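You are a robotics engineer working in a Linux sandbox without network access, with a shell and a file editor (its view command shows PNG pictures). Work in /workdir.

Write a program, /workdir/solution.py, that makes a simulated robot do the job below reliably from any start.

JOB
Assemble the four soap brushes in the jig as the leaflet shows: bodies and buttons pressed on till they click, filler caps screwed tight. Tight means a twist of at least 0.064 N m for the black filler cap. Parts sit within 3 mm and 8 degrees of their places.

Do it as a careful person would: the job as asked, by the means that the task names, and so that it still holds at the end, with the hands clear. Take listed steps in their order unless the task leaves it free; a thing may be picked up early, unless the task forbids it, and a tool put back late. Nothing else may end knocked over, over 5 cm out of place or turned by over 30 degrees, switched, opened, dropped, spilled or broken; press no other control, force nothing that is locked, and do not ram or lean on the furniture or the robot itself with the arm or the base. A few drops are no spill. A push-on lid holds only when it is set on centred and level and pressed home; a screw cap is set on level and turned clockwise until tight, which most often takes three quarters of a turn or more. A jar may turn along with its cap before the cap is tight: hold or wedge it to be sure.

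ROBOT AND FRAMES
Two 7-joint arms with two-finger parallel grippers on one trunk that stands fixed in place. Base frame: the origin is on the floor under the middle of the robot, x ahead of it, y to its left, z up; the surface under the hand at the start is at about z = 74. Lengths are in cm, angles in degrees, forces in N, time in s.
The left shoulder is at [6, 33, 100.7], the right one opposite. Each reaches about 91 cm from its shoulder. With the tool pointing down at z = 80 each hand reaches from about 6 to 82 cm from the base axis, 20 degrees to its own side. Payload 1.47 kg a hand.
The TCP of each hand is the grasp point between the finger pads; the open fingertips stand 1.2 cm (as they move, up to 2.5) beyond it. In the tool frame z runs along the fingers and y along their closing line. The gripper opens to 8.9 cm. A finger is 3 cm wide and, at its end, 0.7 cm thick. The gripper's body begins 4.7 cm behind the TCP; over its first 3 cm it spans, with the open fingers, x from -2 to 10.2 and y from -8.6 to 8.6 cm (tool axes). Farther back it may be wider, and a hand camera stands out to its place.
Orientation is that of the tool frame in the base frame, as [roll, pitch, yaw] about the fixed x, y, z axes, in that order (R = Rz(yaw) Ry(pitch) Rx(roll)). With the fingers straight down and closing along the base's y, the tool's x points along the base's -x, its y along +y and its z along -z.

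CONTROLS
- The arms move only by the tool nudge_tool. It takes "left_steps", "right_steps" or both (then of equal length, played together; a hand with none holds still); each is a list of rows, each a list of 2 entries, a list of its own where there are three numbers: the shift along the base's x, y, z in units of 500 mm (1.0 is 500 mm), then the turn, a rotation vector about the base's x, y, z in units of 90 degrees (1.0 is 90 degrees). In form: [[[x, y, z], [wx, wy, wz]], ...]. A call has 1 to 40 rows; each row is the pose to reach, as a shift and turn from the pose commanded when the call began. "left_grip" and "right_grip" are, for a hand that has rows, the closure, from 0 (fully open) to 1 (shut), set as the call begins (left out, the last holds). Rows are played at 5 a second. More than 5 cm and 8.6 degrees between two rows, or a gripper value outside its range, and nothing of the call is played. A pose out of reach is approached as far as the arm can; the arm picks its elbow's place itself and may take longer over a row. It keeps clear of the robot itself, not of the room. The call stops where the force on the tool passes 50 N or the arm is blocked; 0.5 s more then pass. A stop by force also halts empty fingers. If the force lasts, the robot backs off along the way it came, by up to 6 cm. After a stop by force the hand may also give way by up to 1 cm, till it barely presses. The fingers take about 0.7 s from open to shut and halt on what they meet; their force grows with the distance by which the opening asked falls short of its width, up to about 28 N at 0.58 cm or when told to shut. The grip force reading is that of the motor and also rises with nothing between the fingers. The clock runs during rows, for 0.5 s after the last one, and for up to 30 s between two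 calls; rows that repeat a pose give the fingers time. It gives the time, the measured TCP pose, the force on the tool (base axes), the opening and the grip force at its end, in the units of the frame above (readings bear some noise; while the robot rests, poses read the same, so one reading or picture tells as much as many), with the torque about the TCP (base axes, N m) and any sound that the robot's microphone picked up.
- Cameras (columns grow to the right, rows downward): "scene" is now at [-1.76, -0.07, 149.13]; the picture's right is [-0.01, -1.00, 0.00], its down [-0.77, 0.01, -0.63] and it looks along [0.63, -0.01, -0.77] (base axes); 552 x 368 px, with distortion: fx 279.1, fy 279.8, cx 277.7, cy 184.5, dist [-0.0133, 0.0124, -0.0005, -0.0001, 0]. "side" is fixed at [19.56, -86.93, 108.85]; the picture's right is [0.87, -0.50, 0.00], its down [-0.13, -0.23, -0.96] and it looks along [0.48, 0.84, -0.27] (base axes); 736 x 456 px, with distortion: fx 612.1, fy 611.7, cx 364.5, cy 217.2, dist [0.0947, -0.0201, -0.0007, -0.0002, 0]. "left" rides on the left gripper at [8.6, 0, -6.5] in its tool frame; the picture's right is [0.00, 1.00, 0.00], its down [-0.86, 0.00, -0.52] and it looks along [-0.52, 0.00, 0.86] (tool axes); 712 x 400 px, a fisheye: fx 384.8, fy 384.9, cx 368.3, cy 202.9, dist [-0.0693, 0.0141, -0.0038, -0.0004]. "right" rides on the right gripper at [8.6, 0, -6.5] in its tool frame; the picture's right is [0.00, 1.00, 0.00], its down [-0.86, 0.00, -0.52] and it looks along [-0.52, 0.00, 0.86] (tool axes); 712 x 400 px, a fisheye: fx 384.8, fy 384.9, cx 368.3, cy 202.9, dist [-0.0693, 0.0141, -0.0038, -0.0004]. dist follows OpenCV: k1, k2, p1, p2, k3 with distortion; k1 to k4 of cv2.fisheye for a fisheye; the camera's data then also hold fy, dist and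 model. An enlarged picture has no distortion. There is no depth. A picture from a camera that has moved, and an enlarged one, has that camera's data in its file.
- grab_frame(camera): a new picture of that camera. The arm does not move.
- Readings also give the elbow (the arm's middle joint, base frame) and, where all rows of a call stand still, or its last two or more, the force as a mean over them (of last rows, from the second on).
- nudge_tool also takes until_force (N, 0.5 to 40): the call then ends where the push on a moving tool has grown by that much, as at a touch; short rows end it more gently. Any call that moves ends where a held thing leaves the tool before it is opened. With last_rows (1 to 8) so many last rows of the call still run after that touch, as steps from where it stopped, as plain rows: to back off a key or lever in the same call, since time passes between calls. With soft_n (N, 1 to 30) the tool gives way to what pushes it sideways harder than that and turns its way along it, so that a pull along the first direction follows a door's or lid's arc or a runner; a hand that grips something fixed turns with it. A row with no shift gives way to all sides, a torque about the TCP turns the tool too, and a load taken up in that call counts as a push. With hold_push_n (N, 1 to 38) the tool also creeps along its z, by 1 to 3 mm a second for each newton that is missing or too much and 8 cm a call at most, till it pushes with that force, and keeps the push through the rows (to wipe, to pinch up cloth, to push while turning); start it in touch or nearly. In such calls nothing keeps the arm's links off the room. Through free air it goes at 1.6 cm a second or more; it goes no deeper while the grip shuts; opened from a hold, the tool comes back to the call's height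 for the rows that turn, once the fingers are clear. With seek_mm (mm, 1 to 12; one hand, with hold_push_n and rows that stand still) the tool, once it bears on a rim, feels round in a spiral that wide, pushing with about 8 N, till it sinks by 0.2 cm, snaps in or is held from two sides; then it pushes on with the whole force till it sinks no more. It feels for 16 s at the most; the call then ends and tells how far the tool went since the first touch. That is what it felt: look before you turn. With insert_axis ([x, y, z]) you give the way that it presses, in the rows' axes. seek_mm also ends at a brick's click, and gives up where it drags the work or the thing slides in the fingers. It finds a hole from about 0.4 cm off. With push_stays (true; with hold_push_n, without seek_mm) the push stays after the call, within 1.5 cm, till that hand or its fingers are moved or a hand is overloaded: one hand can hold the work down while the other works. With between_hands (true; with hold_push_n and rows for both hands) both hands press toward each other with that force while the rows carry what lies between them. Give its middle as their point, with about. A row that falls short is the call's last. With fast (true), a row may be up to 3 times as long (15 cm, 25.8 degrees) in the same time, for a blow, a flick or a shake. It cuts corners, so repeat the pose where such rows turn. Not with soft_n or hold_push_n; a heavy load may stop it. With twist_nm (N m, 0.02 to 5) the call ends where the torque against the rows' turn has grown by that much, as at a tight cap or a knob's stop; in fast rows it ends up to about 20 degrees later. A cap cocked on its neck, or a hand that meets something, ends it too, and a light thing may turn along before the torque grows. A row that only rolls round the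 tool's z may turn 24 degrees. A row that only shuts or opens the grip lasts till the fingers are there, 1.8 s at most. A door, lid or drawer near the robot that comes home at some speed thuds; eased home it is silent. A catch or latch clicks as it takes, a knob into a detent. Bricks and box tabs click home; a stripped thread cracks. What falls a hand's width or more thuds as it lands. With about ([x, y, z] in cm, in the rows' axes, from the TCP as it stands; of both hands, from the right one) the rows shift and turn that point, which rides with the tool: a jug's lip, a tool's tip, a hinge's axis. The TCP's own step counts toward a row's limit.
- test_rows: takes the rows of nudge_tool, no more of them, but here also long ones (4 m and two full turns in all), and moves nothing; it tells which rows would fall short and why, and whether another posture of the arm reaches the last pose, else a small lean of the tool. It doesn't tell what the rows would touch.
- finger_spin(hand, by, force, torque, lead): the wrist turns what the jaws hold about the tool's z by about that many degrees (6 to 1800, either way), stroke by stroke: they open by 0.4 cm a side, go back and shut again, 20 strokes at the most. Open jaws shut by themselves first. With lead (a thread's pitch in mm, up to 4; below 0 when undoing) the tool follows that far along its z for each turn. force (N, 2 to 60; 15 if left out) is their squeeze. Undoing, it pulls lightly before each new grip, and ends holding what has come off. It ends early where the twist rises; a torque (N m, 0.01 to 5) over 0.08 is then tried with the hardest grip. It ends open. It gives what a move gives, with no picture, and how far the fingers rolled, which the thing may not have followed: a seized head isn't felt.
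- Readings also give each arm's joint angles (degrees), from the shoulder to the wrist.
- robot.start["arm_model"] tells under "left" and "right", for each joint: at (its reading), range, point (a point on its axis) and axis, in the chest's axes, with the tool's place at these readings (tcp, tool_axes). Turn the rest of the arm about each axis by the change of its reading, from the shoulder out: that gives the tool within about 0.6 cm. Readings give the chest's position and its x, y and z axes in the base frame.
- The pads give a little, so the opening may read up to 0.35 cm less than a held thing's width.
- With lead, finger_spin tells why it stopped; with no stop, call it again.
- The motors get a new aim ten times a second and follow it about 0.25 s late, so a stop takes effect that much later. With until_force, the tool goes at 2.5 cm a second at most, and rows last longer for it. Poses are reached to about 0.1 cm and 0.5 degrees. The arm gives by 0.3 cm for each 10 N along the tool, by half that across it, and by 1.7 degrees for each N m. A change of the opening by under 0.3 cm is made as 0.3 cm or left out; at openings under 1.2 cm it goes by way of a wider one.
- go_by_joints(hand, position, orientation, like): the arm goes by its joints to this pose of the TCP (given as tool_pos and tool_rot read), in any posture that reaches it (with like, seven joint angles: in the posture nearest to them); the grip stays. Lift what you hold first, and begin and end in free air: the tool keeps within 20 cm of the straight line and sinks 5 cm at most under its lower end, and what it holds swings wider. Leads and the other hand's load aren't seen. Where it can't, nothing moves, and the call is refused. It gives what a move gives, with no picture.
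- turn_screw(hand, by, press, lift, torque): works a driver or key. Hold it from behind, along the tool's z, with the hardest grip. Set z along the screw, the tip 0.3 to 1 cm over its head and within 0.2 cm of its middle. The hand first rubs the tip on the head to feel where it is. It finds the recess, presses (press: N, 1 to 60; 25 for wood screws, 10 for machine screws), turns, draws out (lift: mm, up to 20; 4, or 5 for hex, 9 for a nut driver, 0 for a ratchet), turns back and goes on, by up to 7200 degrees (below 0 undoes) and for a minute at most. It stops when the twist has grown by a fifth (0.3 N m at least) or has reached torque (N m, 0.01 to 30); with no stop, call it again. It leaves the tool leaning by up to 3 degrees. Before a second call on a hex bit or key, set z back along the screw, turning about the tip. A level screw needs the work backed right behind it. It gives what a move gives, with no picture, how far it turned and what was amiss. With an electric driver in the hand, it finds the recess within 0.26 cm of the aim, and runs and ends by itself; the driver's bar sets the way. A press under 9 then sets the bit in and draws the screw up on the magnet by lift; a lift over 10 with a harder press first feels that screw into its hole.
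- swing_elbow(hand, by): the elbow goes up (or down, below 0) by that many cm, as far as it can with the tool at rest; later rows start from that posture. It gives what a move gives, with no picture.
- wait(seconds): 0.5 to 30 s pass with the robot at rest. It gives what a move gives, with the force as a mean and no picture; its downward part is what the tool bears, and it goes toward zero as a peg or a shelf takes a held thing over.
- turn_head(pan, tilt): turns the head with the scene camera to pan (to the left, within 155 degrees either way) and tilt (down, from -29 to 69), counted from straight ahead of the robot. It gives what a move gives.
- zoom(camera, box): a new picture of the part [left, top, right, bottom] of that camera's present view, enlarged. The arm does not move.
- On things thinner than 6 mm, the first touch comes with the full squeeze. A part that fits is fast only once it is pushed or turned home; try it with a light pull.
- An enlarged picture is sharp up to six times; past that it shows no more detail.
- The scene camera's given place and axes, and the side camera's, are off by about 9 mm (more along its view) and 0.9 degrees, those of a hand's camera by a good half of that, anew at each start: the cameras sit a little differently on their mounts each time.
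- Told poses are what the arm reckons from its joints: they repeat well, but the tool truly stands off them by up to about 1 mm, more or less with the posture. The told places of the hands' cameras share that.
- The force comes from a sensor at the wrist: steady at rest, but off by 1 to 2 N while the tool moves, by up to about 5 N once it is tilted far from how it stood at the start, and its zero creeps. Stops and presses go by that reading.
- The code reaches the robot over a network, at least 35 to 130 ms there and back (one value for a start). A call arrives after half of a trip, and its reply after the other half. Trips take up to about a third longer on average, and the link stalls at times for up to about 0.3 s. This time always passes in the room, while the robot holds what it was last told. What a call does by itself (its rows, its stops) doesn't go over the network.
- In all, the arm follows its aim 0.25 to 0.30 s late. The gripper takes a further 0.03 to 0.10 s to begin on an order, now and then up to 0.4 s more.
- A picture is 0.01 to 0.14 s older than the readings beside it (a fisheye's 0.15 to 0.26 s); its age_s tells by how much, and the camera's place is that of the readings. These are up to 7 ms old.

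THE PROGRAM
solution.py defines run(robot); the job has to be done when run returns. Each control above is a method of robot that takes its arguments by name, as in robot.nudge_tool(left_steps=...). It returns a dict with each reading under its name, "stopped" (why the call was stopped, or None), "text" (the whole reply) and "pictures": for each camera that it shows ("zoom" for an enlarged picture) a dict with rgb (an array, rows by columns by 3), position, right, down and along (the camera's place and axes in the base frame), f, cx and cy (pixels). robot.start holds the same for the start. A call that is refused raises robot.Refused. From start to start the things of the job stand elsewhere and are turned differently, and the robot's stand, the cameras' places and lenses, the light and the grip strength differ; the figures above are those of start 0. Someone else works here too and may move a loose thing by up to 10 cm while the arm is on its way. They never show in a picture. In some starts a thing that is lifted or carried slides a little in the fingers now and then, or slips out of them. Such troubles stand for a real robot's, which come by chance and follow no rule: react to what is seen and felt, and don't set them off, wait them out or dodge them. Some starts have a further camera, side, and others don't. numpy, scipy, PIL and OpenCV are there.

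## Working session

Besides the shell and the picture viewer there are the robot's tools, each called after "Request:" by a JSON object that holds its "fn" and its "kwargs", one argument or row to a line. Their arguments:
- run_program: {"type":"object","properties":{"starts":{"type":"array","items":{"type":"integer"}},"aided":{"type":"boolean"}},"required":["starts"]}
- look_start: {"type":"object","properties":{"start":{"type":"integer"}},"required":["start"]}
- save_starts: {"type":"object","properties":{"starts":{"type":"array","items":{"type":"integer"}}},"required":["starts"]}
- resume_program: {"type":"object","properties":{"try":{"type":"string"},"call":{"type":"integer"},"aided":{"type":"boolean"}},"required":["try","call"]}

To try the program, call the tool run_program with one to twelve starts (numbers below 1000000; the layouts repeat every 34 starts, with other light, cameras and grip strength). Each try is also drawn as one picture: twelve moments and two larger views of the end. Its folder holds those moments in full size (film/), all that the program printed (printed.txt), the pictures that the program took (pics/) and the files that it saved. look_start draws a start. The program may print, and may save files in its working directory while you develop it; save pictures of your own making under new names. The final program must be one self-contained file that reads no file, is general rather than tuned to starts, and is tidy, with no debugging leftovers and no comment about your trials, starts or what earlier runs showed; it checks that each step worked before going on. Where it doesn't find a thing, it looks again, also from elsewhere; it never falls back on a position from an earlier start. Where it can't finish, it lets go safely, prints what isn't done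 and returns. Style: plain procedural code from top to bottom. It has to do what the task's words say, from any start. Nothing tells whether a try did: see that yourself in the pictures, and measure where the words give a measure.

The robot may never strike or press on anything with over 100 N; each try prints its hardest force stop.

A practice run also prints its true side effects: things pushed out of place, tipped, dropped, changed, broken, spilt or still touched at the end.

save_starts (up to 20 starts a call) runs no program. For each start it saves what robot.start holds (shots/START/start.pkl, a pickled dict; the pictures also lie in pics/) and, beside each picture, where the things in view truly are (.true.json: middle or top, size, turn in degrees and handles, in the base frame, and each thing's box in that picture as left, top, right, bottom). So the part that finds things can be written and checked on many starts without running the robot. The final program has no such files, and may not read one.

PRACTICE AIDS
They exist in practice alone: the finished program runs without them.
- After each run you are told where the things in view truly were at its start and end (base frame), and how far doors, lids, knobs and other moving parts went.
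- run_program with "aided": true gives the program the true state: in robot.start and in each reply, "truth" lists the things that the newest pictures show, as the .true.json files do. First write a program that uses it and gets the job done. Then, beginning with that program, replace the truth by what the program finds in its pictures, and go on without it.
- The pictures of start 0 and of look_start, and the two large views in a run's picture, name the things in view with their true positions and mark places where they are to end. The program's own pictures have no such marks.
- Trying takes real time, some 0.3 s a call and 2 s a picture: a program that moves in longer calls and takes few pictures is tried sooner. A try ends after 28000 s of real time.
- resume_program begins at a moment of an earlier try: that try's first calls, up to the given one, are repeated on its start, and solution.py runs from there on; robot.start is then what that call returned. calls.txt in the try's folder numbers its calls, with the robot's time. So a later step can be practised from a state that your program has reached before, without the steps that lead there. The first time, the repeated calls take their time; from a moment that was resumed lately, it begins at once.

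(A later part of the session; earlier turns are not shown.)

View /workdir/v/all_scene.png

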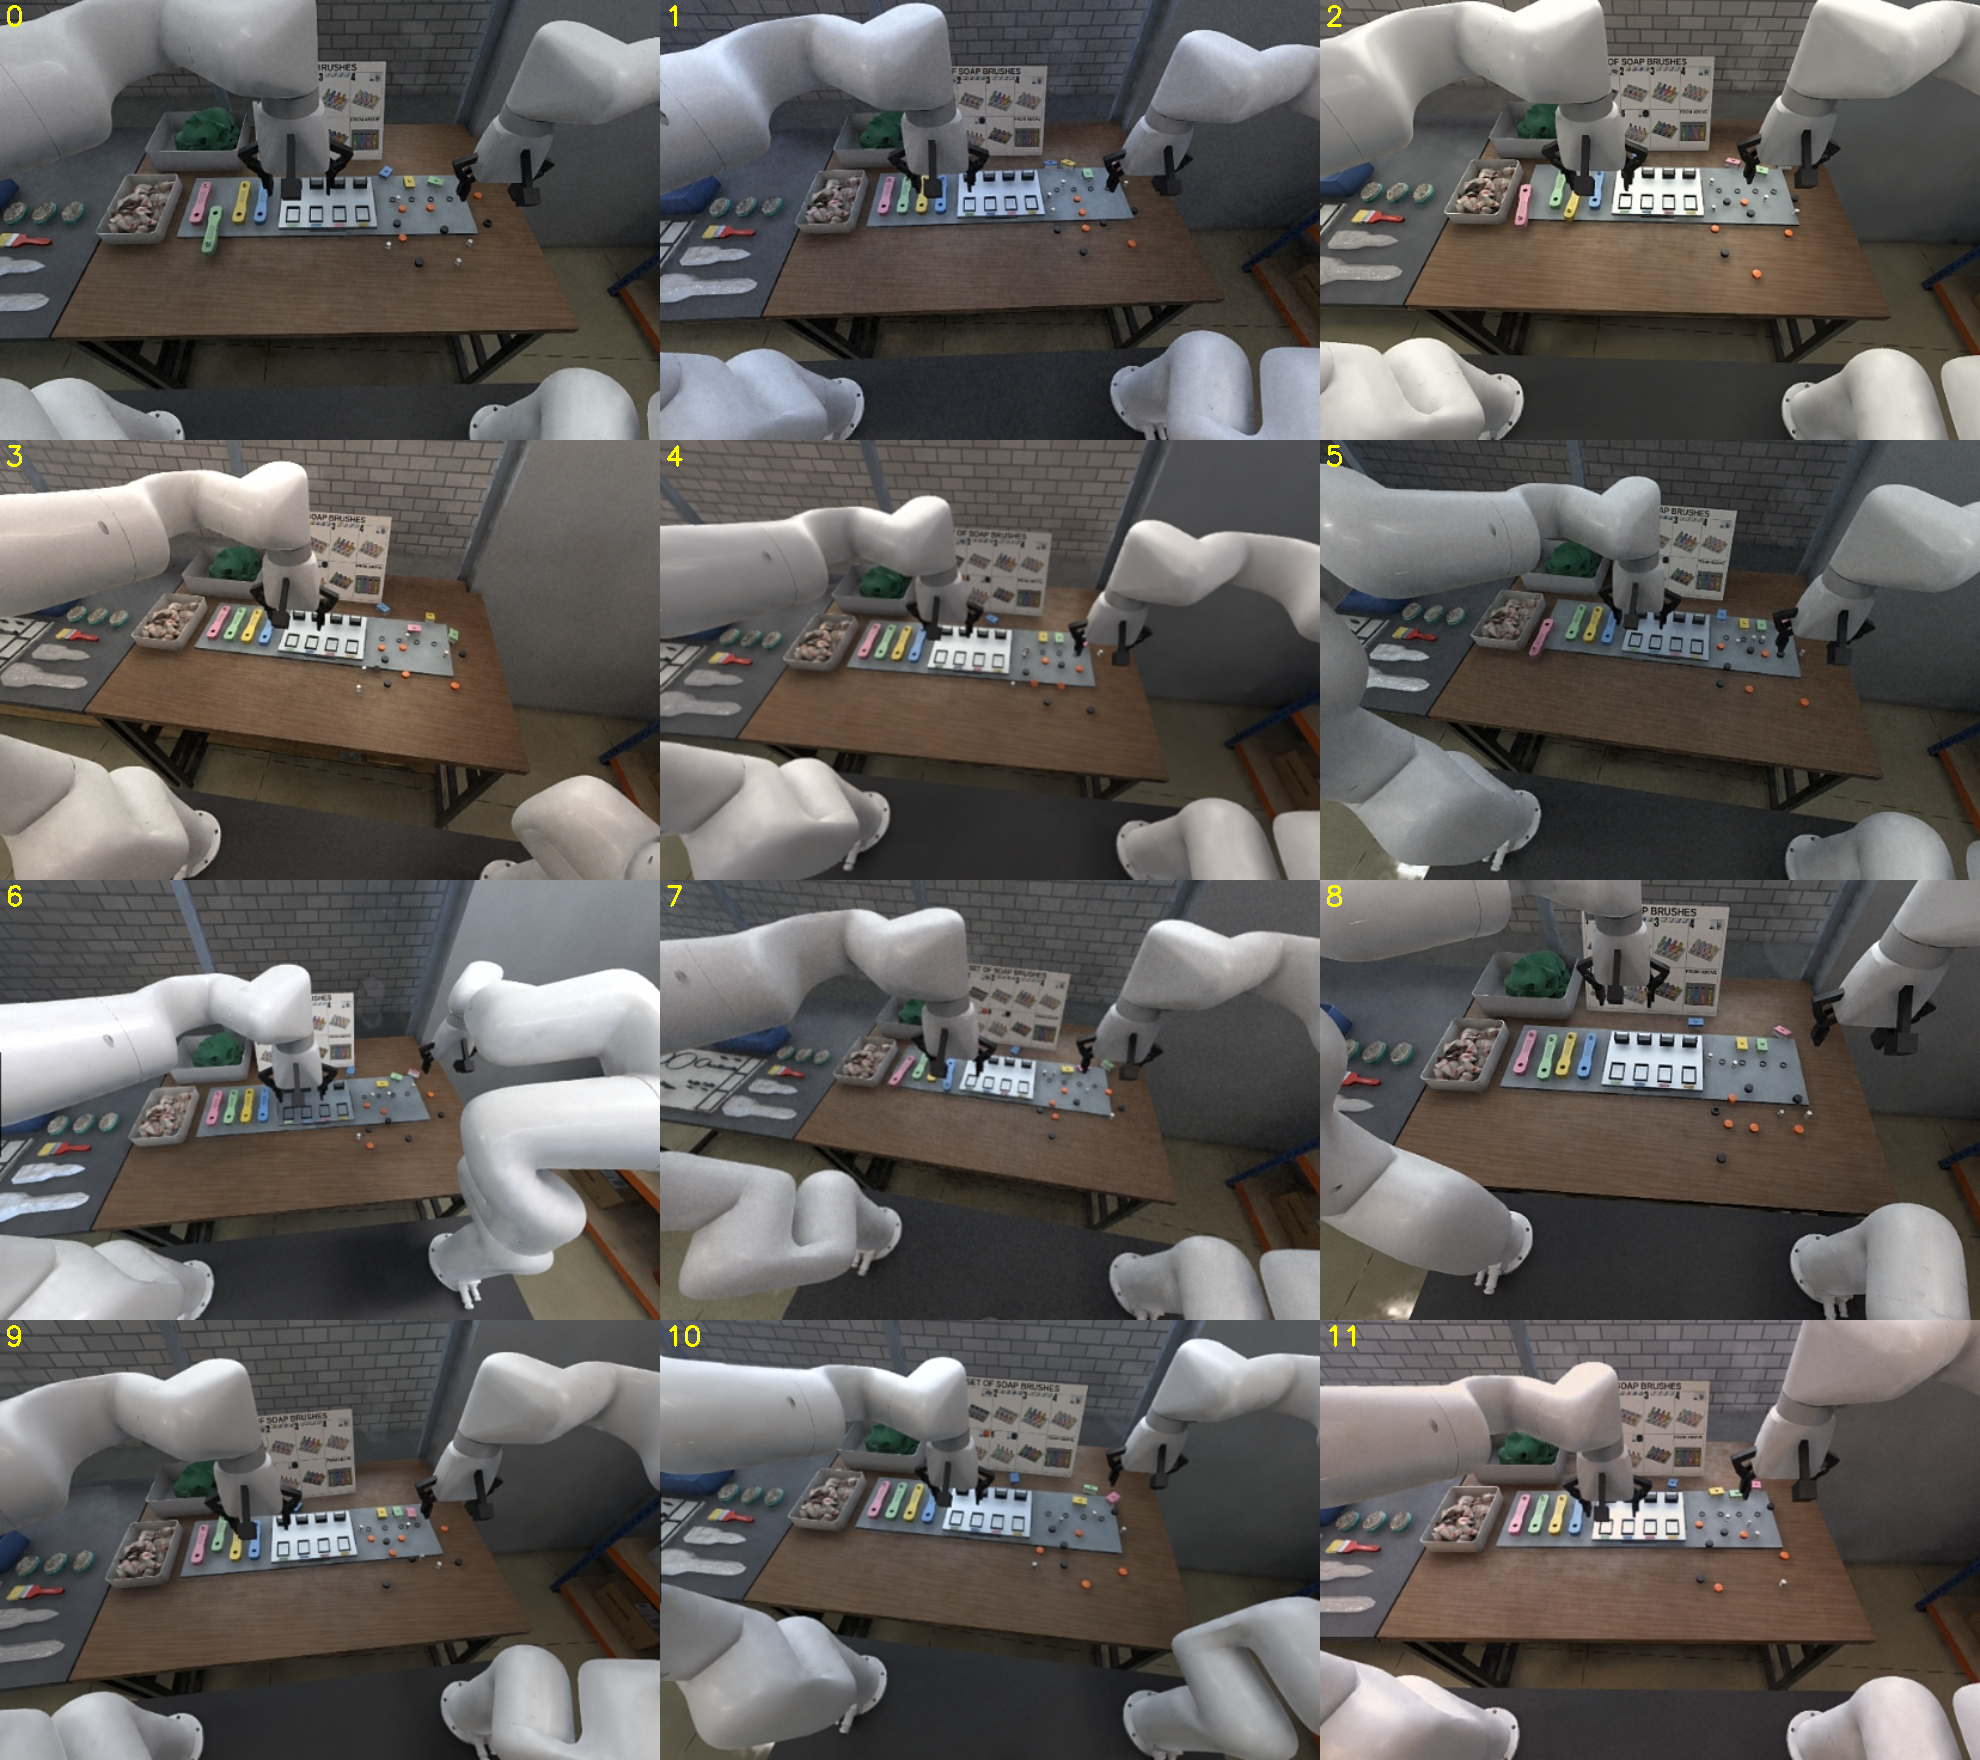

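View /workdir/v/all_side.png

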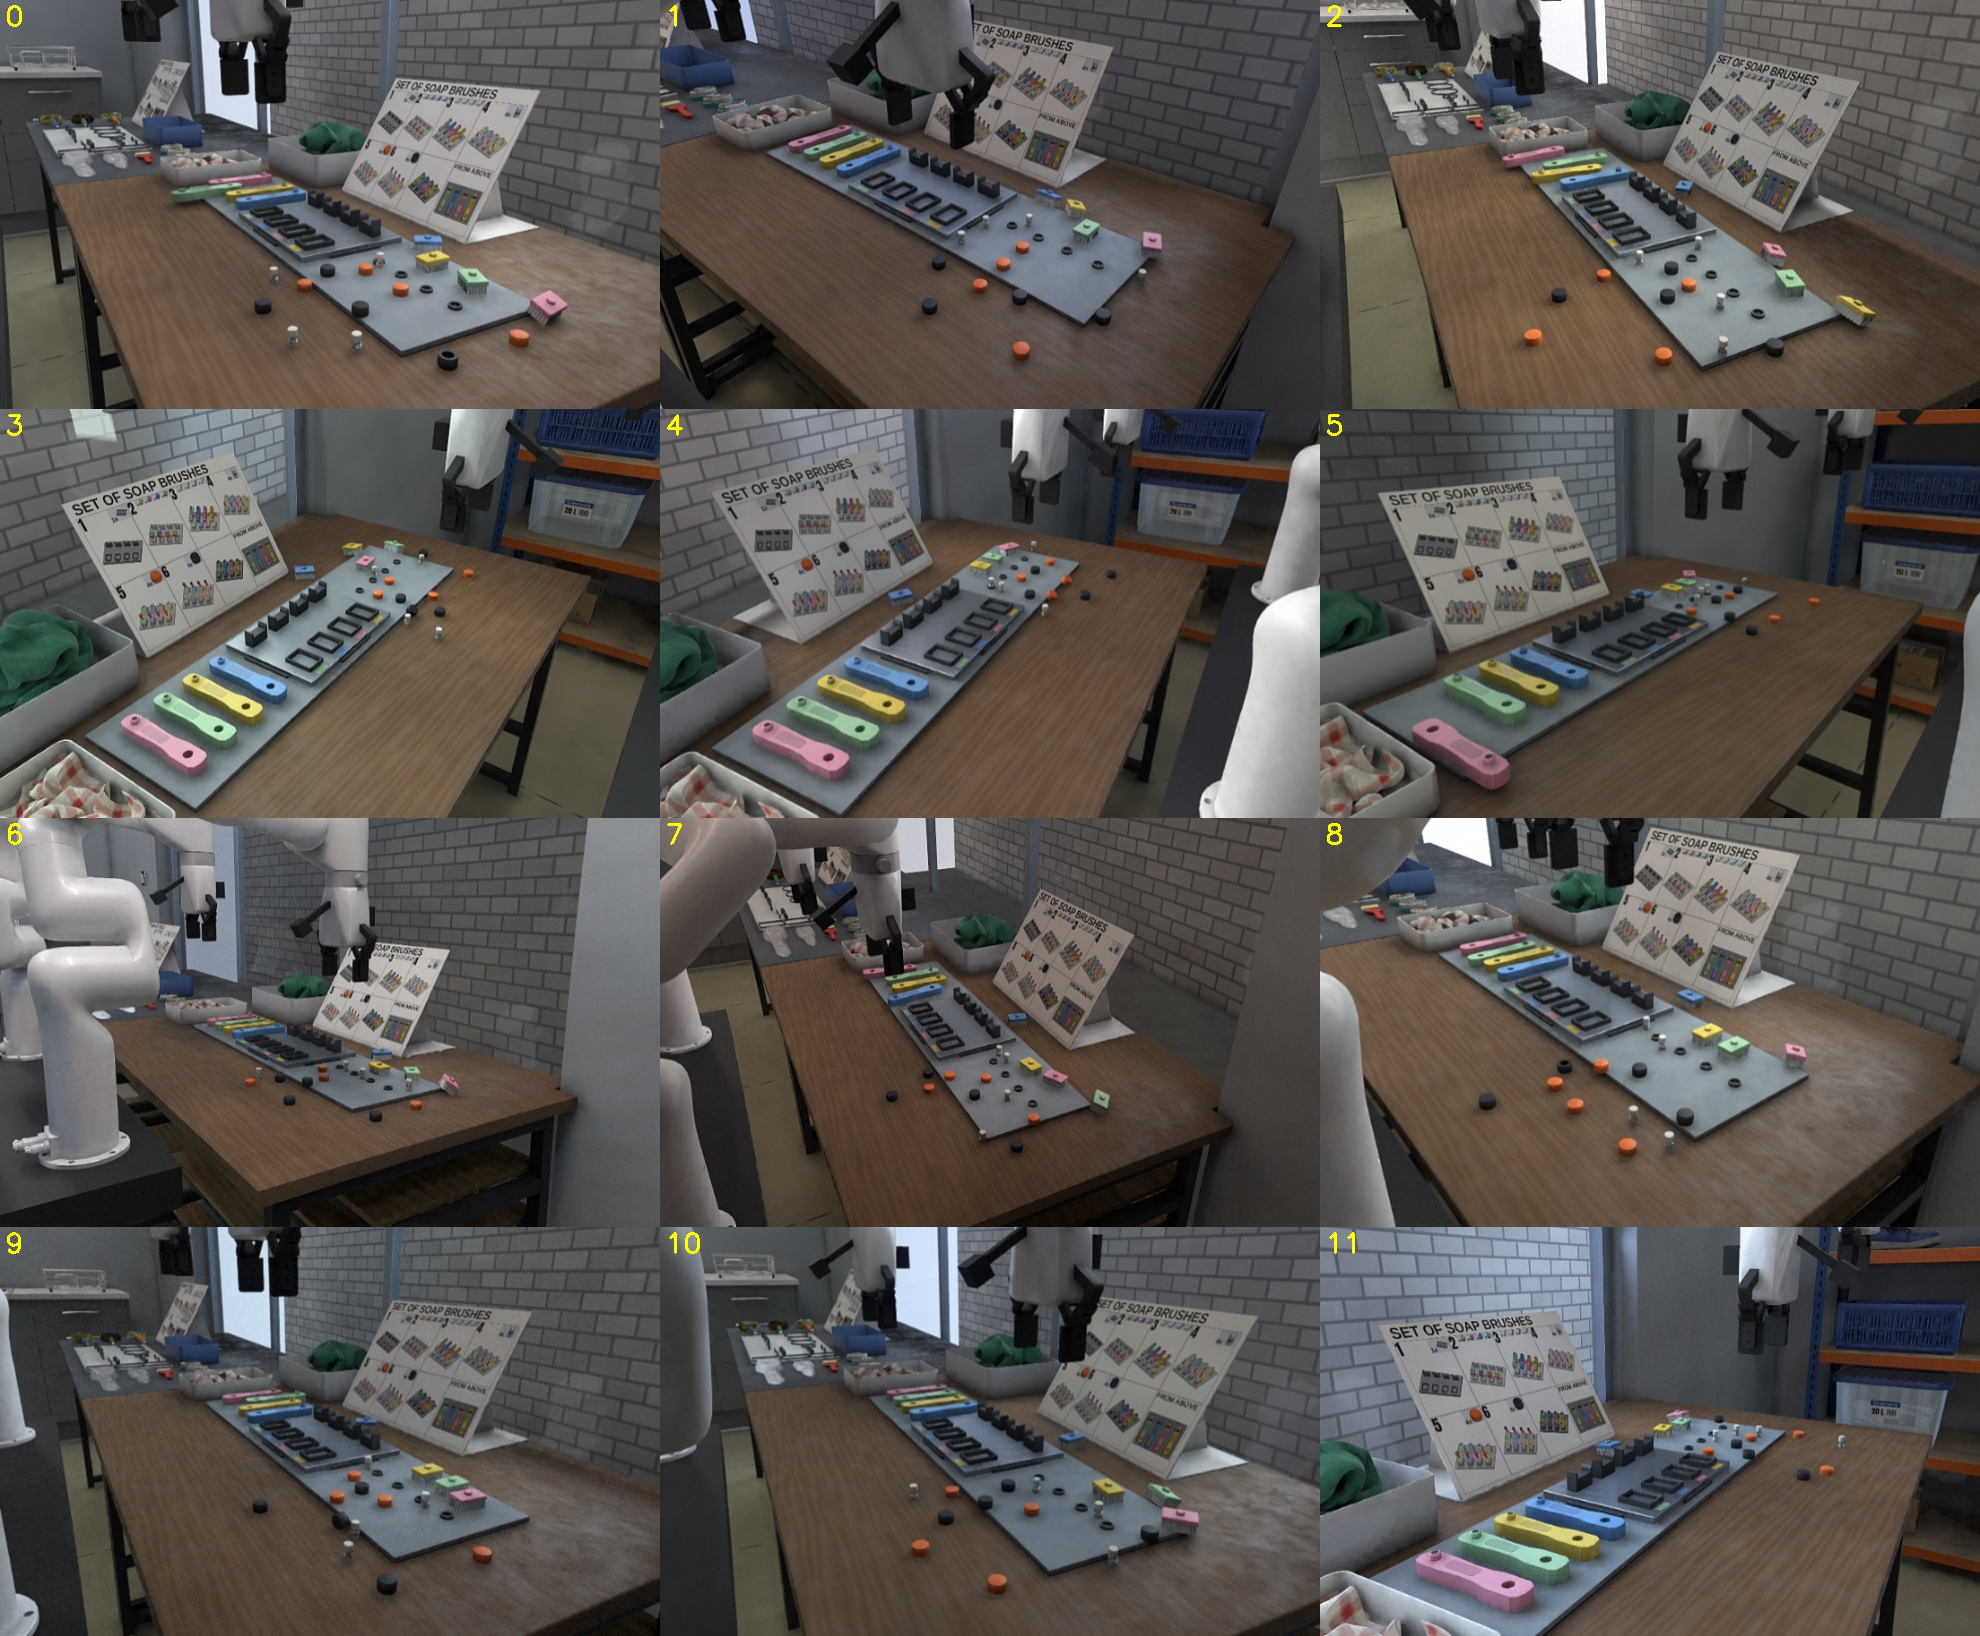

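```bash
cd /workdir; cat > solution.py <<'EOF'
import numpy as np, pickle, cv2
from scipy.spatial.transform import Rotation as Rot
def run(robot):
    print(robot.start.get('truth'))
    st={'r':robot.start}
    def save(name,p):
        cv2.imwrite(name+'.png',p['rgb'][:,:,::-1])
        pickle.dump(p,open(name+'.pkl','wb'))
    def go(h,pos,R=None):
        r=st['r']
        p0=np.array(r[h+'_tool_pos']);R0=Rot.from_euler('xyz',r[h+'_tool_rot'],degrees=True)
        R=R0 if R is None else R
        d=np.array(pos)-p0; w=(R*R0.inv()).as_rotvec(degrees=True)
        n=int(max(np.linalg.norm(d)/4.5,np.linalg.norm(w)/8)+1)
        rows=[[list(d*(i+1)/n/50),list(w*(i+1)/n/90)] for i in range(n)]
        r=robot.nudge_tool(**{h+'_steps':rows})
        print(r['text']); print(list(r['pictures'].keys()))
        st['r']=r
        return r
    down=Rot.from_euler('xyz',[180,0,180],degrees=True)
    go('left',[40,35,105])
    r=robot.grab_frame(camera='scene'); print(r['text']); print(r.keys())
    save('scene',r['pictures']['scene'])
    r=robot.zoom(camera='scene',box=[205,45,330,140]); print(r['text']); save('leaf',r['pictures']['zoom']); print({k:v for k,v in r['pictures']['zoom'].items() if k!='rgb'})
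    r=robot.zoom(camera='scene',box=[225,135,325,200]); save('jig',r['pictures']['zoom'])
    r=robot.zoom(camera='scene',box=[310,130,420,230]); save('parts',r['pictures']['zoom'])
    go('left',[62,5,100],Rot.from_euler('y',-35,degrees=True)*down)
    r=robot.grab_frame(camera='left'); save('l1',r['pictures']['left'])
    for i,b in enumerate([[150,0,550,225],[150,100,550,325]]):
        r=robot.zoom(camera='left',box=b); save('l1z%d'%i,r['pictures']['zoom']);print({k:v for k,v in r['pictures']['zoom'].items() if k!='rgb'})
    go('left',[62,0,88],down)
    r=robot.grab_frame(camera='left'); save('l2',r['pictures']['left'])
    go('left',[64,27,88],down)
    r=robot.grab_frame(camera='left'); save('l3',r['pictures']['left'])
    go('right',[64,-30,86],down)
    r=robot.grab_frame(camera='right'); save('r1',r['pictures']['right'])
    go('right',[50,-34,84],down)
    r=robot.grab_frame(camera='right'); save('r2',r['pictures']['right'])
    print(r.get('truth'))
EOF
```

```text
(no output)
```

Request:
{"fn": "run_program", "kwargs": {
  "starts": [0],
  "aided": true
}}

```text
start 0: the program ran to its end; ended at 15 s after 17 calls; force stops 0; side effects: none; picture: runs/002_start0/film.png
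truly, at the start (base frame, cm): green bristle pad middle [73.7, -34.1, 76.2], turned -24.0 degrees; pump plunger middle [50.6, -16.6, 75.2], turned 159.0 degrees; blue bristle pad middle [78.1, -19.2, 76.2], turned 55.0 degrees; pump plunger middle [45.1, -34.1, 75.2], turned 147.0 degrees; pink bristle pad middle [77.1, -44.0, 75.8], turned -80.0 degrees; pump plunger middle [66.7, -21.4, 76.1], turned -47.0 degrees; yellow bristle pad middle [73.5, -25.8, 76.2], turned -90.0 degrees; pump plunger middle [51.1, -38.7, 75.2], turned 87.0 degrees; green brush body middle [56.2, 31.4, 76.3], turned 92.0 degrees; orange button middle [53.5, -21.0, 74.6], turned -102.0 degrees; black filler cap middle [58.0, -20.0, 75.6], turned -90.0 degrees; blue brush body middle [66.3, 18.7, 76.3], turned -90.0 degrees; orange button middle [63.7, -30.6, 75.5], turned -78.0 degrees; black filler cap middle [45.6, -24.2, 74.7], turned -16.0 degrees; pink brush body middle [66.3, 36.7, 76.3], turned -90.0 degrees; orange button middle [63.4, -22.3, 75.5], turned 5.0 degrees
truly, at the end (base frame, cm): green bristle pad middle [73.7, -34.1, 76.2], turned -24.0 degrees; pump plunger middle [50.6, -16.6, 75.2], turned 159.0 degrees; blue bristle pad middle [78.1, -19.2, 76.2], turned 55.0 degrees; pump plunger middle [45.1, -34.1, 75.2], turned 147.0 degrees; pink bristle pad middle [77.1, -44.0, 75.8], turned -80.0 degrees; pump plunger middle [66.7, -21.4, 76.1], turned -47.0 degrees; yellow bristle pad middle [73.5, -25.8, 76.2], turned -90.0 degrees; pump plunger middle [51.1, -38.7, 75.2], turned 87.0 degrees; green brush body middle [56.2, 31.4, 76.3], turned 92.0 degrees; orange button middle [53.5, -21.0, 74.6], turned -102.0 degrees; black filler cap middle [58.0, -20.0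, 75.6], turned -90.0 degrees; blue brush body middle [66.3, 18.7, 76.3], turned -90.0 degrees; orange button middle [63.7, -30.6, 75.5], turned -78.0 degrees; black filler cap middle [45.6, -24.2, 74.7], turned -16.0 degrees; pink brush body middle [66.3, 36.7, 76.3], turned -90.0 degrees; orange button middle [63.4, -22.3, 75.5], turned 5.0 degrees
ht_joint angles: [107.8, -18.5, -107.9, 132.1, -25.3, 44.9, -162.6]
right_elbow: [14.11, -41.8, 128.01]
right joints allow a turn about the tool's z of: [350.0, -30.0]
chest position: [-0.01, 0.01, 100.72]
chest axes: [[1.0, 0.0, 0.0], [0.0, 1.0, 0.0], [0.0, 0.0, 1.0]]
head pan, tilt: [-0.5, 50.7]
[]
[{'name': 'green bristle pad', 'centre': [73.7, -34.1, 76.2], 'size': [3.0, 4.6, 2.6], 'yaw': -24.0, 'tilt': 0, 'foot_top_z': [74.9, 77.5]}, {'name': 'pump plunger', 'centre': [50.6, -16.6, 75.2], 'size': [1.2, 1.2, 2.4], 'yaw': 159.0, 'tilt': 0, 'foot_top_z': [74.0, 76.4]}, {'name': 'blue bristle pad', 'centre': [78.1, -19.2, 76.2], 'size': [3.0, 4.6, 2.6], 'yaw': 55.0, 'tilt': 0, 'foot_top_z': [74.9, 77.5]}, {'name': 'pump plunger', 'centre': [45.1, -34.1, 75.2], 'size': [1.2, 1.2, 2.4], 'yaw': 147.0, 'tilt': 0, 'foot_top_z': [74.0, 76.4]}, {'name': 'pink bristle pad', 'centre': [77.1, -44.0, 75.8], 'size': [3.0, 4.6, 2.6], 'yaw': -80.0, 'tilt': 24, 'foot_top_z': [74.0, 77.6]}, {'name': 'pump plunger', 'centre': [66.7, -21.4, 76.1], 'size': [1.2, 1.2, 2.4], 'yaw': -47.0, 'tilt': 0, 'foot_top_z': [74.9, 77.3]}, {'name': 'yellow bristle pad', 'centre': [73.5, -25.8, 76.2], 'size': [3.0, 4.6, 2.6], 'yaw': -90.0, 'tilt': 0, 'foot_top_z': [74.9, 77.5]}, {'name': 'pump plunger', 'centre': [51.1, -38.7, 75.2], 'size': [1.2, 1.2, 2.4], 'yaw': 87.0, 'tilt': 0, 'foot_top_z': [74.0, 76.4]}, {'name': 'green brush body', 'centre': [56.2, 31.4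, 76.3], 'size': [3.4, 16.1, 2.8], 'yaw': 92.0, 'tilt': 0, 'foot_top_z': [74.9, 77.7]}, {'name': 'orange button', 'centre': [53.5, -21.0, 74.6], 'size': [2.2, 2.2, 1.3], 'yaw': -102.0, 'tilt': 0, 'foot_top_z': [74.0, 75.3]}, {'name': 'black filler cap', 'centre': [58.0, -20.0, 75.6], 'size': [2.2, 2.2, 1.4], 'yaw': -90.0, 'tilt': 0, 'foot_top_z': [74.9, 76.3]}, {'name': 'blue brush body', 'centre': [66.3, 18.7, 76.3], 'size': [3.4, 16.1, 2.8], 'yaw': -90.0, 'tilt': 0, 'foot_top_z': [74.9, 77.7]}, {'name': 'orange button', 'centre': [63.7, -30.6, 75.5], 'size': [2.2, 2.2, 1.3], 'yaw': -78.0, 'tilt': 0, 'foot_top_z': [74.9, 76.2]}, {'name': 'black filler cap', 'centre': [45.6, -24.2, 74.7], 'size': [2.2, 2.2, 1.4], 'yaw': -16.0, 'tilt': 0, 'foot_top_z': [74.0, 75.4]}, {'name': 'pink brush body', 'centre': [66.3, 36.7, 76.3], 'size': [3.4, 16.1, 2.8], 'yaw': -90.0, 'tilt': 0, 'foot_top_z': [74.9, 77.7]}, {'name': 'orange button', 'centre': [63.4, -22.3, 75.5], 'size': [2.2, 2.2, 1.3], 'yaw': 5.0, 'tilt': 0, 'foot_top_z': [74.9, 76.2]}]
```

```bash
cd /workdir; ls -R runs/002_start0 | head -80; cat runs/002_start0/calls.txt; sed -n 2,200p runs/002_start0/printed.txt | cut -c1-400 | head -90
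```

```text
runs/002_start0:
calls.txt
film
film.png
jig.pkl
jig.png
l1.pkl
l1.png
l1z0.pkl
l1z0.png
l1z1.pkl
l1z1.png
l2.pkl
l2.png
l3.pkl
l3.png
leaf.pkl
leaf.png
parts.pkl
parts.png
pics
printed.txt
r1.pkl
r1.png
r2.pkl
r2.png
scene.pkl
scene.png
solution.py

runs/002_start0/film:
00_0s.png
01_0s.png
02_2s.png
03_2s.png
04_2s.png
05_9s.png
06_9s.png
07_15s.png
08_15s.png
09_15s.png
10_15s.png
11_15s.png

runs/002_start0/pics:
000_left.json
000_left.png
000_right.json
000_right.png
000_scene.json
000_scene.png
000_side.json
000_side.png
002_scene.json
002_scene.png
003_zoom.json
003_zoom.png
004_zoom.json
004_zoom.png
005_zoom.json
005_zoom.png
007_left.json
007_left.png
008_zoom.json
008_zoom.png
009_zoom.json
009_zoom.png
011_left.json
011_left.png
014_left.json
014_left.png
016_right.json
016_right.png
019_right.json
019_right.png
1 2.0 s nudge_tool
2 2.0 s grab_frame
3 2.1 s zoom
4 2.1 s zoom
5 2.2 s zoom
6 4.6 s nudge_tool
7 4.7 s grab_frame
8 4.7 s zoom
9 4.8 s zoom
10 6.5 s nudge_tool
11 6.6 s grab_frame
12 9.3 s nudge_tool
13 9.4 s grab_frame
14 12.3 s nudge_tool
15 12.4 s grab_frame
16 14.5 s nudge_tool
17 14.6 s grab_frame
clock: 2.0
left_tool_pos: [39.99, 35.02, 104.95]
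left_tool_rot: [-179.8, 0.0, 179.9]
left_contact_force: [0.0, 0.1, 0.4]
left_ft_torque: [-0.03, 0.01, 0.01]
left_width: 8.88
left_finger_force: 0.0
left_joint angles: [26.0, -29.9, -23.1, 128.8, -11.3, 79.3, -172.3]
left_elbow: [-2.49, 39.39, 128.52]
right_tool_pos: [42.31, -30.55, 104.23]
right_tool_rot: [-180.0, 0.0, -179.9]
right_contact_force: [0.2, -0.1, 0.0]
right_ft_torque: [0.01, 0.03, 0.0]
right_width: 8.88
right_finger_force: 0.0
right_joint angles: [62.8, -35.2, -45.2, 125.3, -24.4, 81.8, -153.0]
right_elbow: [3.01, -47.01, 126.79]
left joints allow a turn about the tool's z of: [70.0, -360.0]
chest position: [-0.01, -0.0, 100.72]
chest axes: [[1.0, 0.0001, 0.0], [-0.0001, 1.0, 0.0001], [0.0, -0.0001, 1.0]]
head pan, tilt: [-0.5, 50.7]
[]
taken
dict_keys(['stopped', 'text', 'taken', 'truth', 'pictures'])
3.92 times; it has an f, cx and cy of its own
{'position': array([-1.7600e+00, -6.0000e-02,  1.4913e+02]), 'right': array([-8.7e-03, -1.0e+00,  1.0e-04]), 'down': array([-0.7738,  0.0067, -0.6334]), 'along': array([ 0.6334, -0.0056, -0.7738]), 'f': 1093.4, 'cx': 315.9, 'cy': 546.0, 'age_s': 0.036}
clock: 4.6
left_tool_pos: [62.04, 5.02, 100.08]
left_tool_rot: [179.7, 34.7, -179.9]
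left_contact_force: [-0.2, 0.0, 0.6]
left_ft_torque: [0.02, 0.0, 0.02]
left_width: 8.88
left_finger_force: 0.0
left_joint angles: [36.0, 10.9, -6.4, 109.8, -30.4, 32.4, -127.8]
left_elbow: [15.0, 27.18, 128.49]
right_tool_pos: [42.3, -30.53, 104.24]
right_tool_rot: [-180.0, 0.1, -179.9]
right_contact_force: [0.0, 0.1, 0.2]
right_ft_torque: [-0.01, 0.0, 0.0]
right_width: 8.88
right_finger_force: 0.1
right_joint angles: [62.8, -35.2, -45.2, 125.4, -24.4, 81.8, -153.0]
right_elbow: [3.01, -47.01, 126.79]
left joints allow a turn about the tool's z of: [50.0, -360.0]
chest position: [-0.01, 0.02, 100.72]
chest axes: [[1.0, 0.0, 0.0], [0.0, 1.0, -0.0001], [0.0, 0.0001, 1.0]]
head pan, tilt: [-0.5, 50.7]
[]
{'position': array([ 51.3 ,   4.91, 100.29]), 'right': array([-0.0044,  1.    ,  0.0041]), 'down': array([ 0.41  , -0.0018,  0.9121]), 'along': array([ 0.9121,  0.0056, -0.41  ]), 'f': 521.7, 'cx': 398.9, 'cy': 523.8, 'age_s': 0.215}
{'position': array([ 51.31,   4.91, 100.3 ]), 'right': array([-0.0042,  1.    ,  0.0035]), 'down': array([ 0.4092, -0.0014,  0.9124]), 'along': array([ 0.9124,  0.0052, -0.4092]), 'f': 576.1, 'cx': 397.6, 'cy': 337.0, 'age_s': 0.228}
clock: 6.5
left_tool_pos: [61.91, -0.08, 87.99]
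left_tool_rot: [-179.9, 0.2, 179.7]
left_contact_force: [0.4, 0.1, -0.3]
left_ft_torque: [-0.02, 0.07, 0.0]
left_width: 8.88
left_finger_force: 0.1
left_joint angles: [27.7, 40.2, 4.3, 74.3, -3.1, 65.5, -148.0]
left_elbow: [26.1, 22.0, 119.7]
right_tool_pos: [42.3, -30.53, 104.23]
right_tool_rot: [-180.0, 0.1, -179.9]
right_contact_force: [0.2, 0.0, 0.2]
right_ft_torque: [0.01, 0.03, 0.0]
right_width: 8.88
right_finger_force: 0.0
right_joint angles: [62.8, -35.2, -45.2, 125.4, -24.4, 81.8, -153.0]
right_elbow: [3.01, -47.01, 126.79]
left joints allow a turn about the tool's z of: [30.0, -350.0]
chest position: [-0.0, 0.01, 100.72]
chest axes: [[1.0, 0.0, 0.0], [0.0, 1.0, 0.0], [0.0, 0.0, 1.0]]
head pan, tilt: [-0.5, 50.7]
[]
clock: 9.3
left_tool_pos: [64.08, 26.93, 88.03]
left_tool_rot: [-179.9, 0.2, -179.9]
left_contact_force: [-0.3, -0.1, -0.2]
left_ft_torque: [0.0, -0.03, 0.01]
left_width: 8.88
left_finger_force: 0.0
left_joint angles: [6.0, 26.3, -0.1, 96.4, 0.1, 57.0, -174.0]
left_elbow: [23.6, 31.2, 124.69]
right_tool_pos: [42.3, -30.54, 104.23]
right_tool_rot: [-180.0, 0.0, -179.9]
right_contact_force: [0.0, -0.1, 0.2]
right_ft_torque: [0.02, 0.0, 0.0]
right_width: 8.88
right_finger_force: 0.0
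right_joint angles: [62.8, -35.2, -45.2, 125.4, -24.4, 81.8, -153.0]
right_elbow: [3.01, -47.01, 126.79]
left joints allow a turn about the tool's z of: [0.0, -360.0]
```

View /workdir/runs/002_start0/l1z1.png

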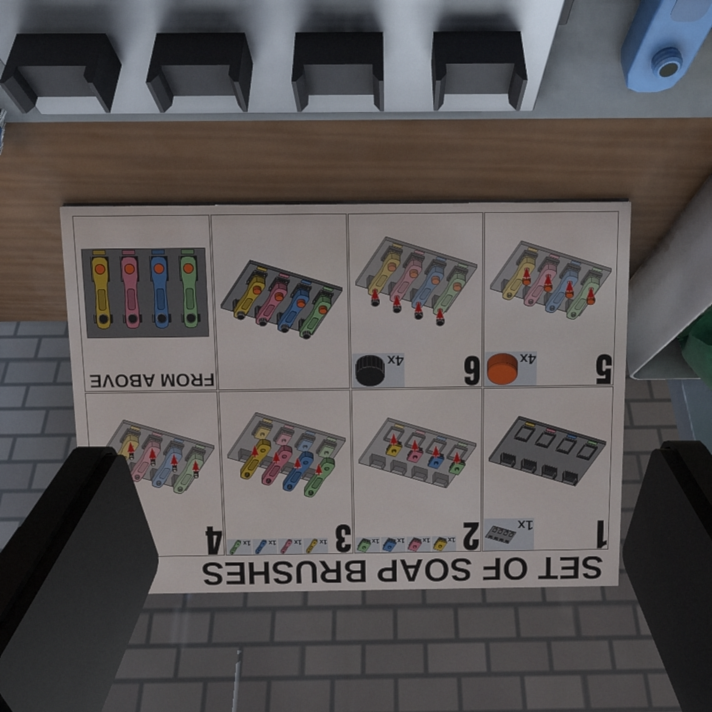

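View /workdir/runs/002_start0/leaf.png

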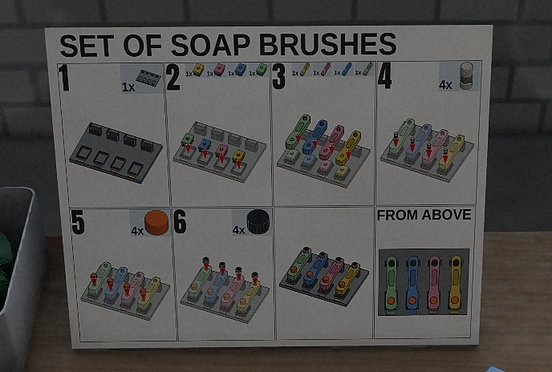

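```bash
cd /workdir/runs/002_start0; python3 -c "
import cv2,numpy as np
ims=[cv2.imread(n+'.png') for n in ['l2','l3','r1','r2']]
cv2.imwrite('/workdir/v/a.png',np.vstack([np.hstack(ims[:2]),np.hstack(ims[2:])]))
for n in ['l1z0','l1z1','leaf','jig','parts']: print(cv2.imread(n+'.png').shape)
"
```

```text
(712, 712, 3)
(712, 712, 3)
(372, 552, 3)
(372, 552, 3)
(372, 552, 3)
```

View /workdir/v/a.png

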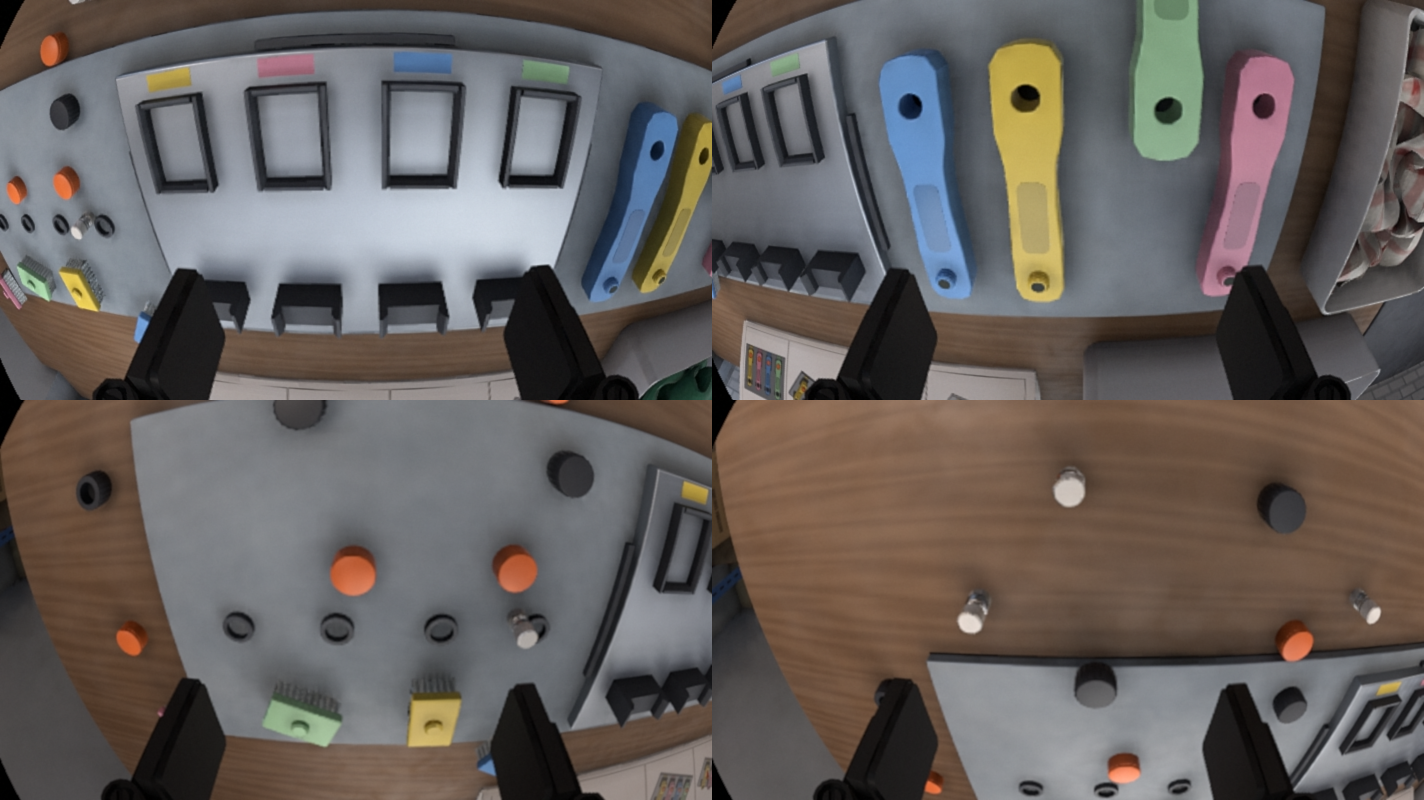

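View /workdir/runs/002_start0/film.png

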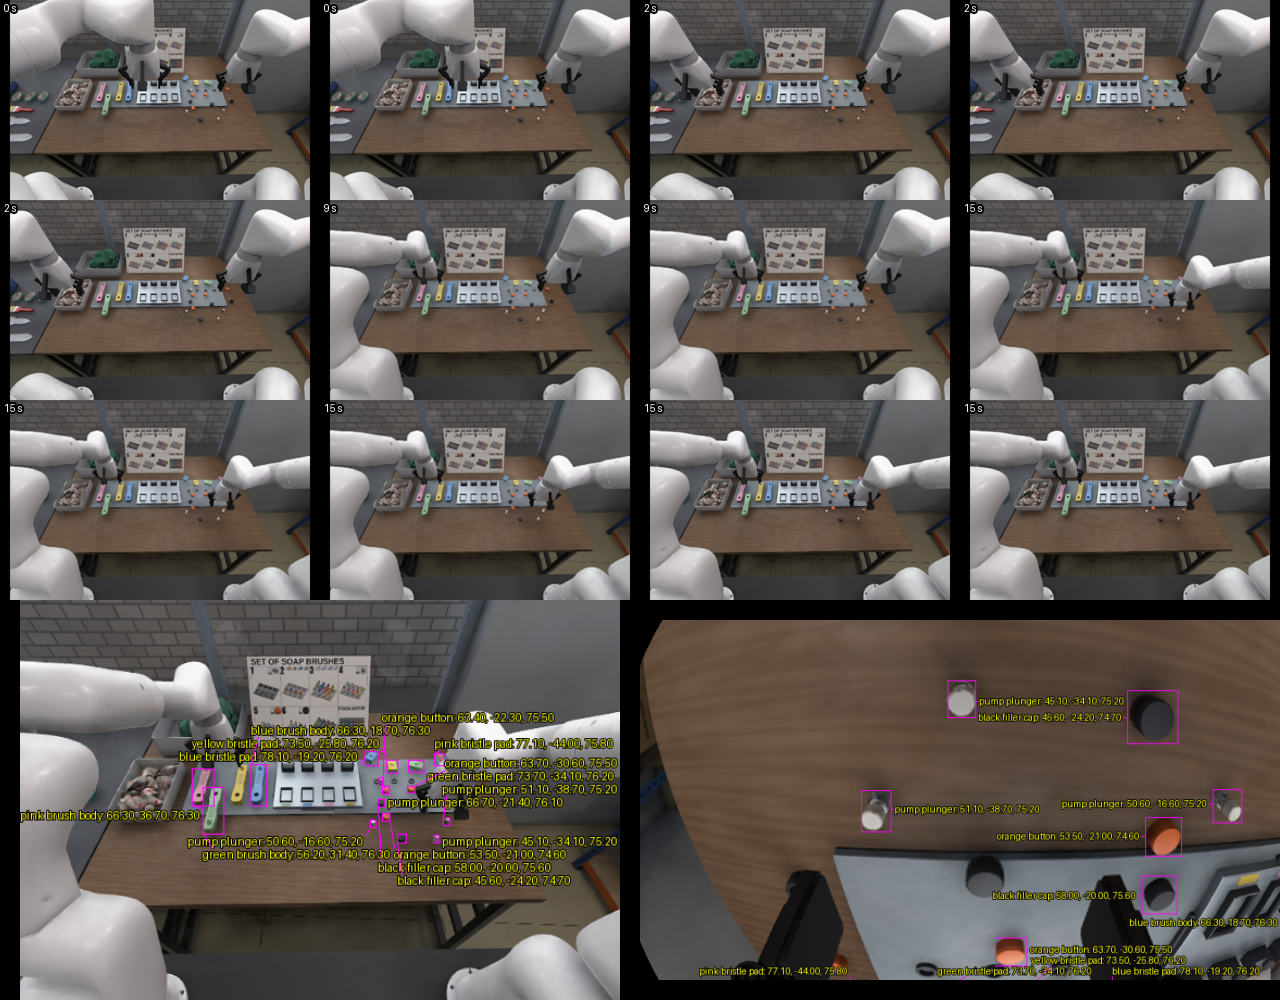

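```bash
cd /workdir; python3 -c "
import json,glob
for s in range(12):
    T={}
    for c in ['scene','left','right','side']:
        try: d=json.load(open(f'shots/{s}/pics/000_{c}.true.json'))
        except: continue
        for t in d['things']: T[(t['name'],tuple(t['centre']))]=t
        extra=[k for k in d if k not in('things','time_s')]
    print('start',s,len(T),extra)
    for k in sorted(T):
        t=T[k]; print('   ',t['name'],t['centre'],t['yaw'],'tilt',t['tilt'] ,{a:b for a,b in t.items() if a not in ('name','centre','yaw','tilt','box','size','foot_top_z')} or '') if (t['tilt'] or s<1) else None
"
```

```text
start 0 16 []
    black filler cap [45.6, -24.2, 74.7] -16.0 tilt 0 
    black filler cap [58.0, -20.0, 75.6] -90.0 tilt 0 
    blue bristle pad [78.1, -19.2, 76.2] 55.0 tilt 0 
    blue brush body [66.3, 18.7, 76.3] -90.0 tilt 0 
    green bristle pad [73.7, -34.1, 76.2] -24.0 tilt 0 
    green brush body [56.2, 31.4, 76.3] 92.0 tilt 0 
    orange button [53.5, -21.0, 74.6] -102.0 tilt 0 
    orange button [63.4, -22.3, 75.5] 5.0 tilt 0 
    orange button [63.7, -30.6, 75.5] -78.0 tilt 0 
    pink bristle pad [77.1, -44.0, 75.8] -80.0 tilt 24 
    pink brush body [66.3, 36.7, 76.3] -90.0 tilt 0 
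    pump plunger [45.1, -34.1, 75.2] 147.0 tilt 0 
    pump plunger [50.6, -16.6, 75.2] 159.0 tilt 0 
    pump plunger [51.1, -38.7, 75.2] 87.0 tilt 0 
    pump plunger [66.7, -21.4, 76.1] -47.0 tilt 0 
    yellow bristle pad [73.5, -25.8, 76.2] -90.0 tilt 0 
start 1 16 []
    blue bristle pad [79.6, -24.5, 75.8] -1.0 tilt 23 
    yellow bristle pad [79.2, -30.9, 76.0] 128.0 tilt 16 
start 2 16 []
    pink bristle pad [79.9, -25.9, 75.8] -27.0 tilt 14 
    yellow bristle pad [79.5, -43.3, 75.8] -179.0 tilt 25 
start 3 16 []
    black filler cap [58.9, -3.8, 75.2] -1.0 tilt 34 
    green bristle pad [76.8, -28.8, 75.8] -102.0 tilt 19 
    yellow bristle pad [84.9, -21.5, 75.8] -94.0 tilt 14 
start 4 16 []
    orange button [48.9, -16.4, 75.1] 54.0 tilt 32 
    orange button [49.0, -7.8, 75.2] -76.0 tilt 35 
start 5 16 []
start 6 16 []
    pink bristle pad [73.6, -43.5, 75.9] 142.0 tilt 34 
start 7 16 []
    green bristle pad [79.7, -33.3, 75.7] -44.0 tilt 20 
start 8 16 []
    black filler cap [41.1, -12.6, 74.7] -126.0 tilt 180 
    pink bristle pad [69.7, -33.5, 75.9] 129.0 tilt 14 
start 9 16 []
start 10 16 []
    green bristle pad [75.3, -24.7, 75.7] -12.0 tilt 20 
start 11 16 []
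    blue bristle pad [80.6, -6.0, 75.8] -99.0 tilt 12 
    pink bristle pad [79.6, -34.0, 75.9] -99.0 tilt 15 
```

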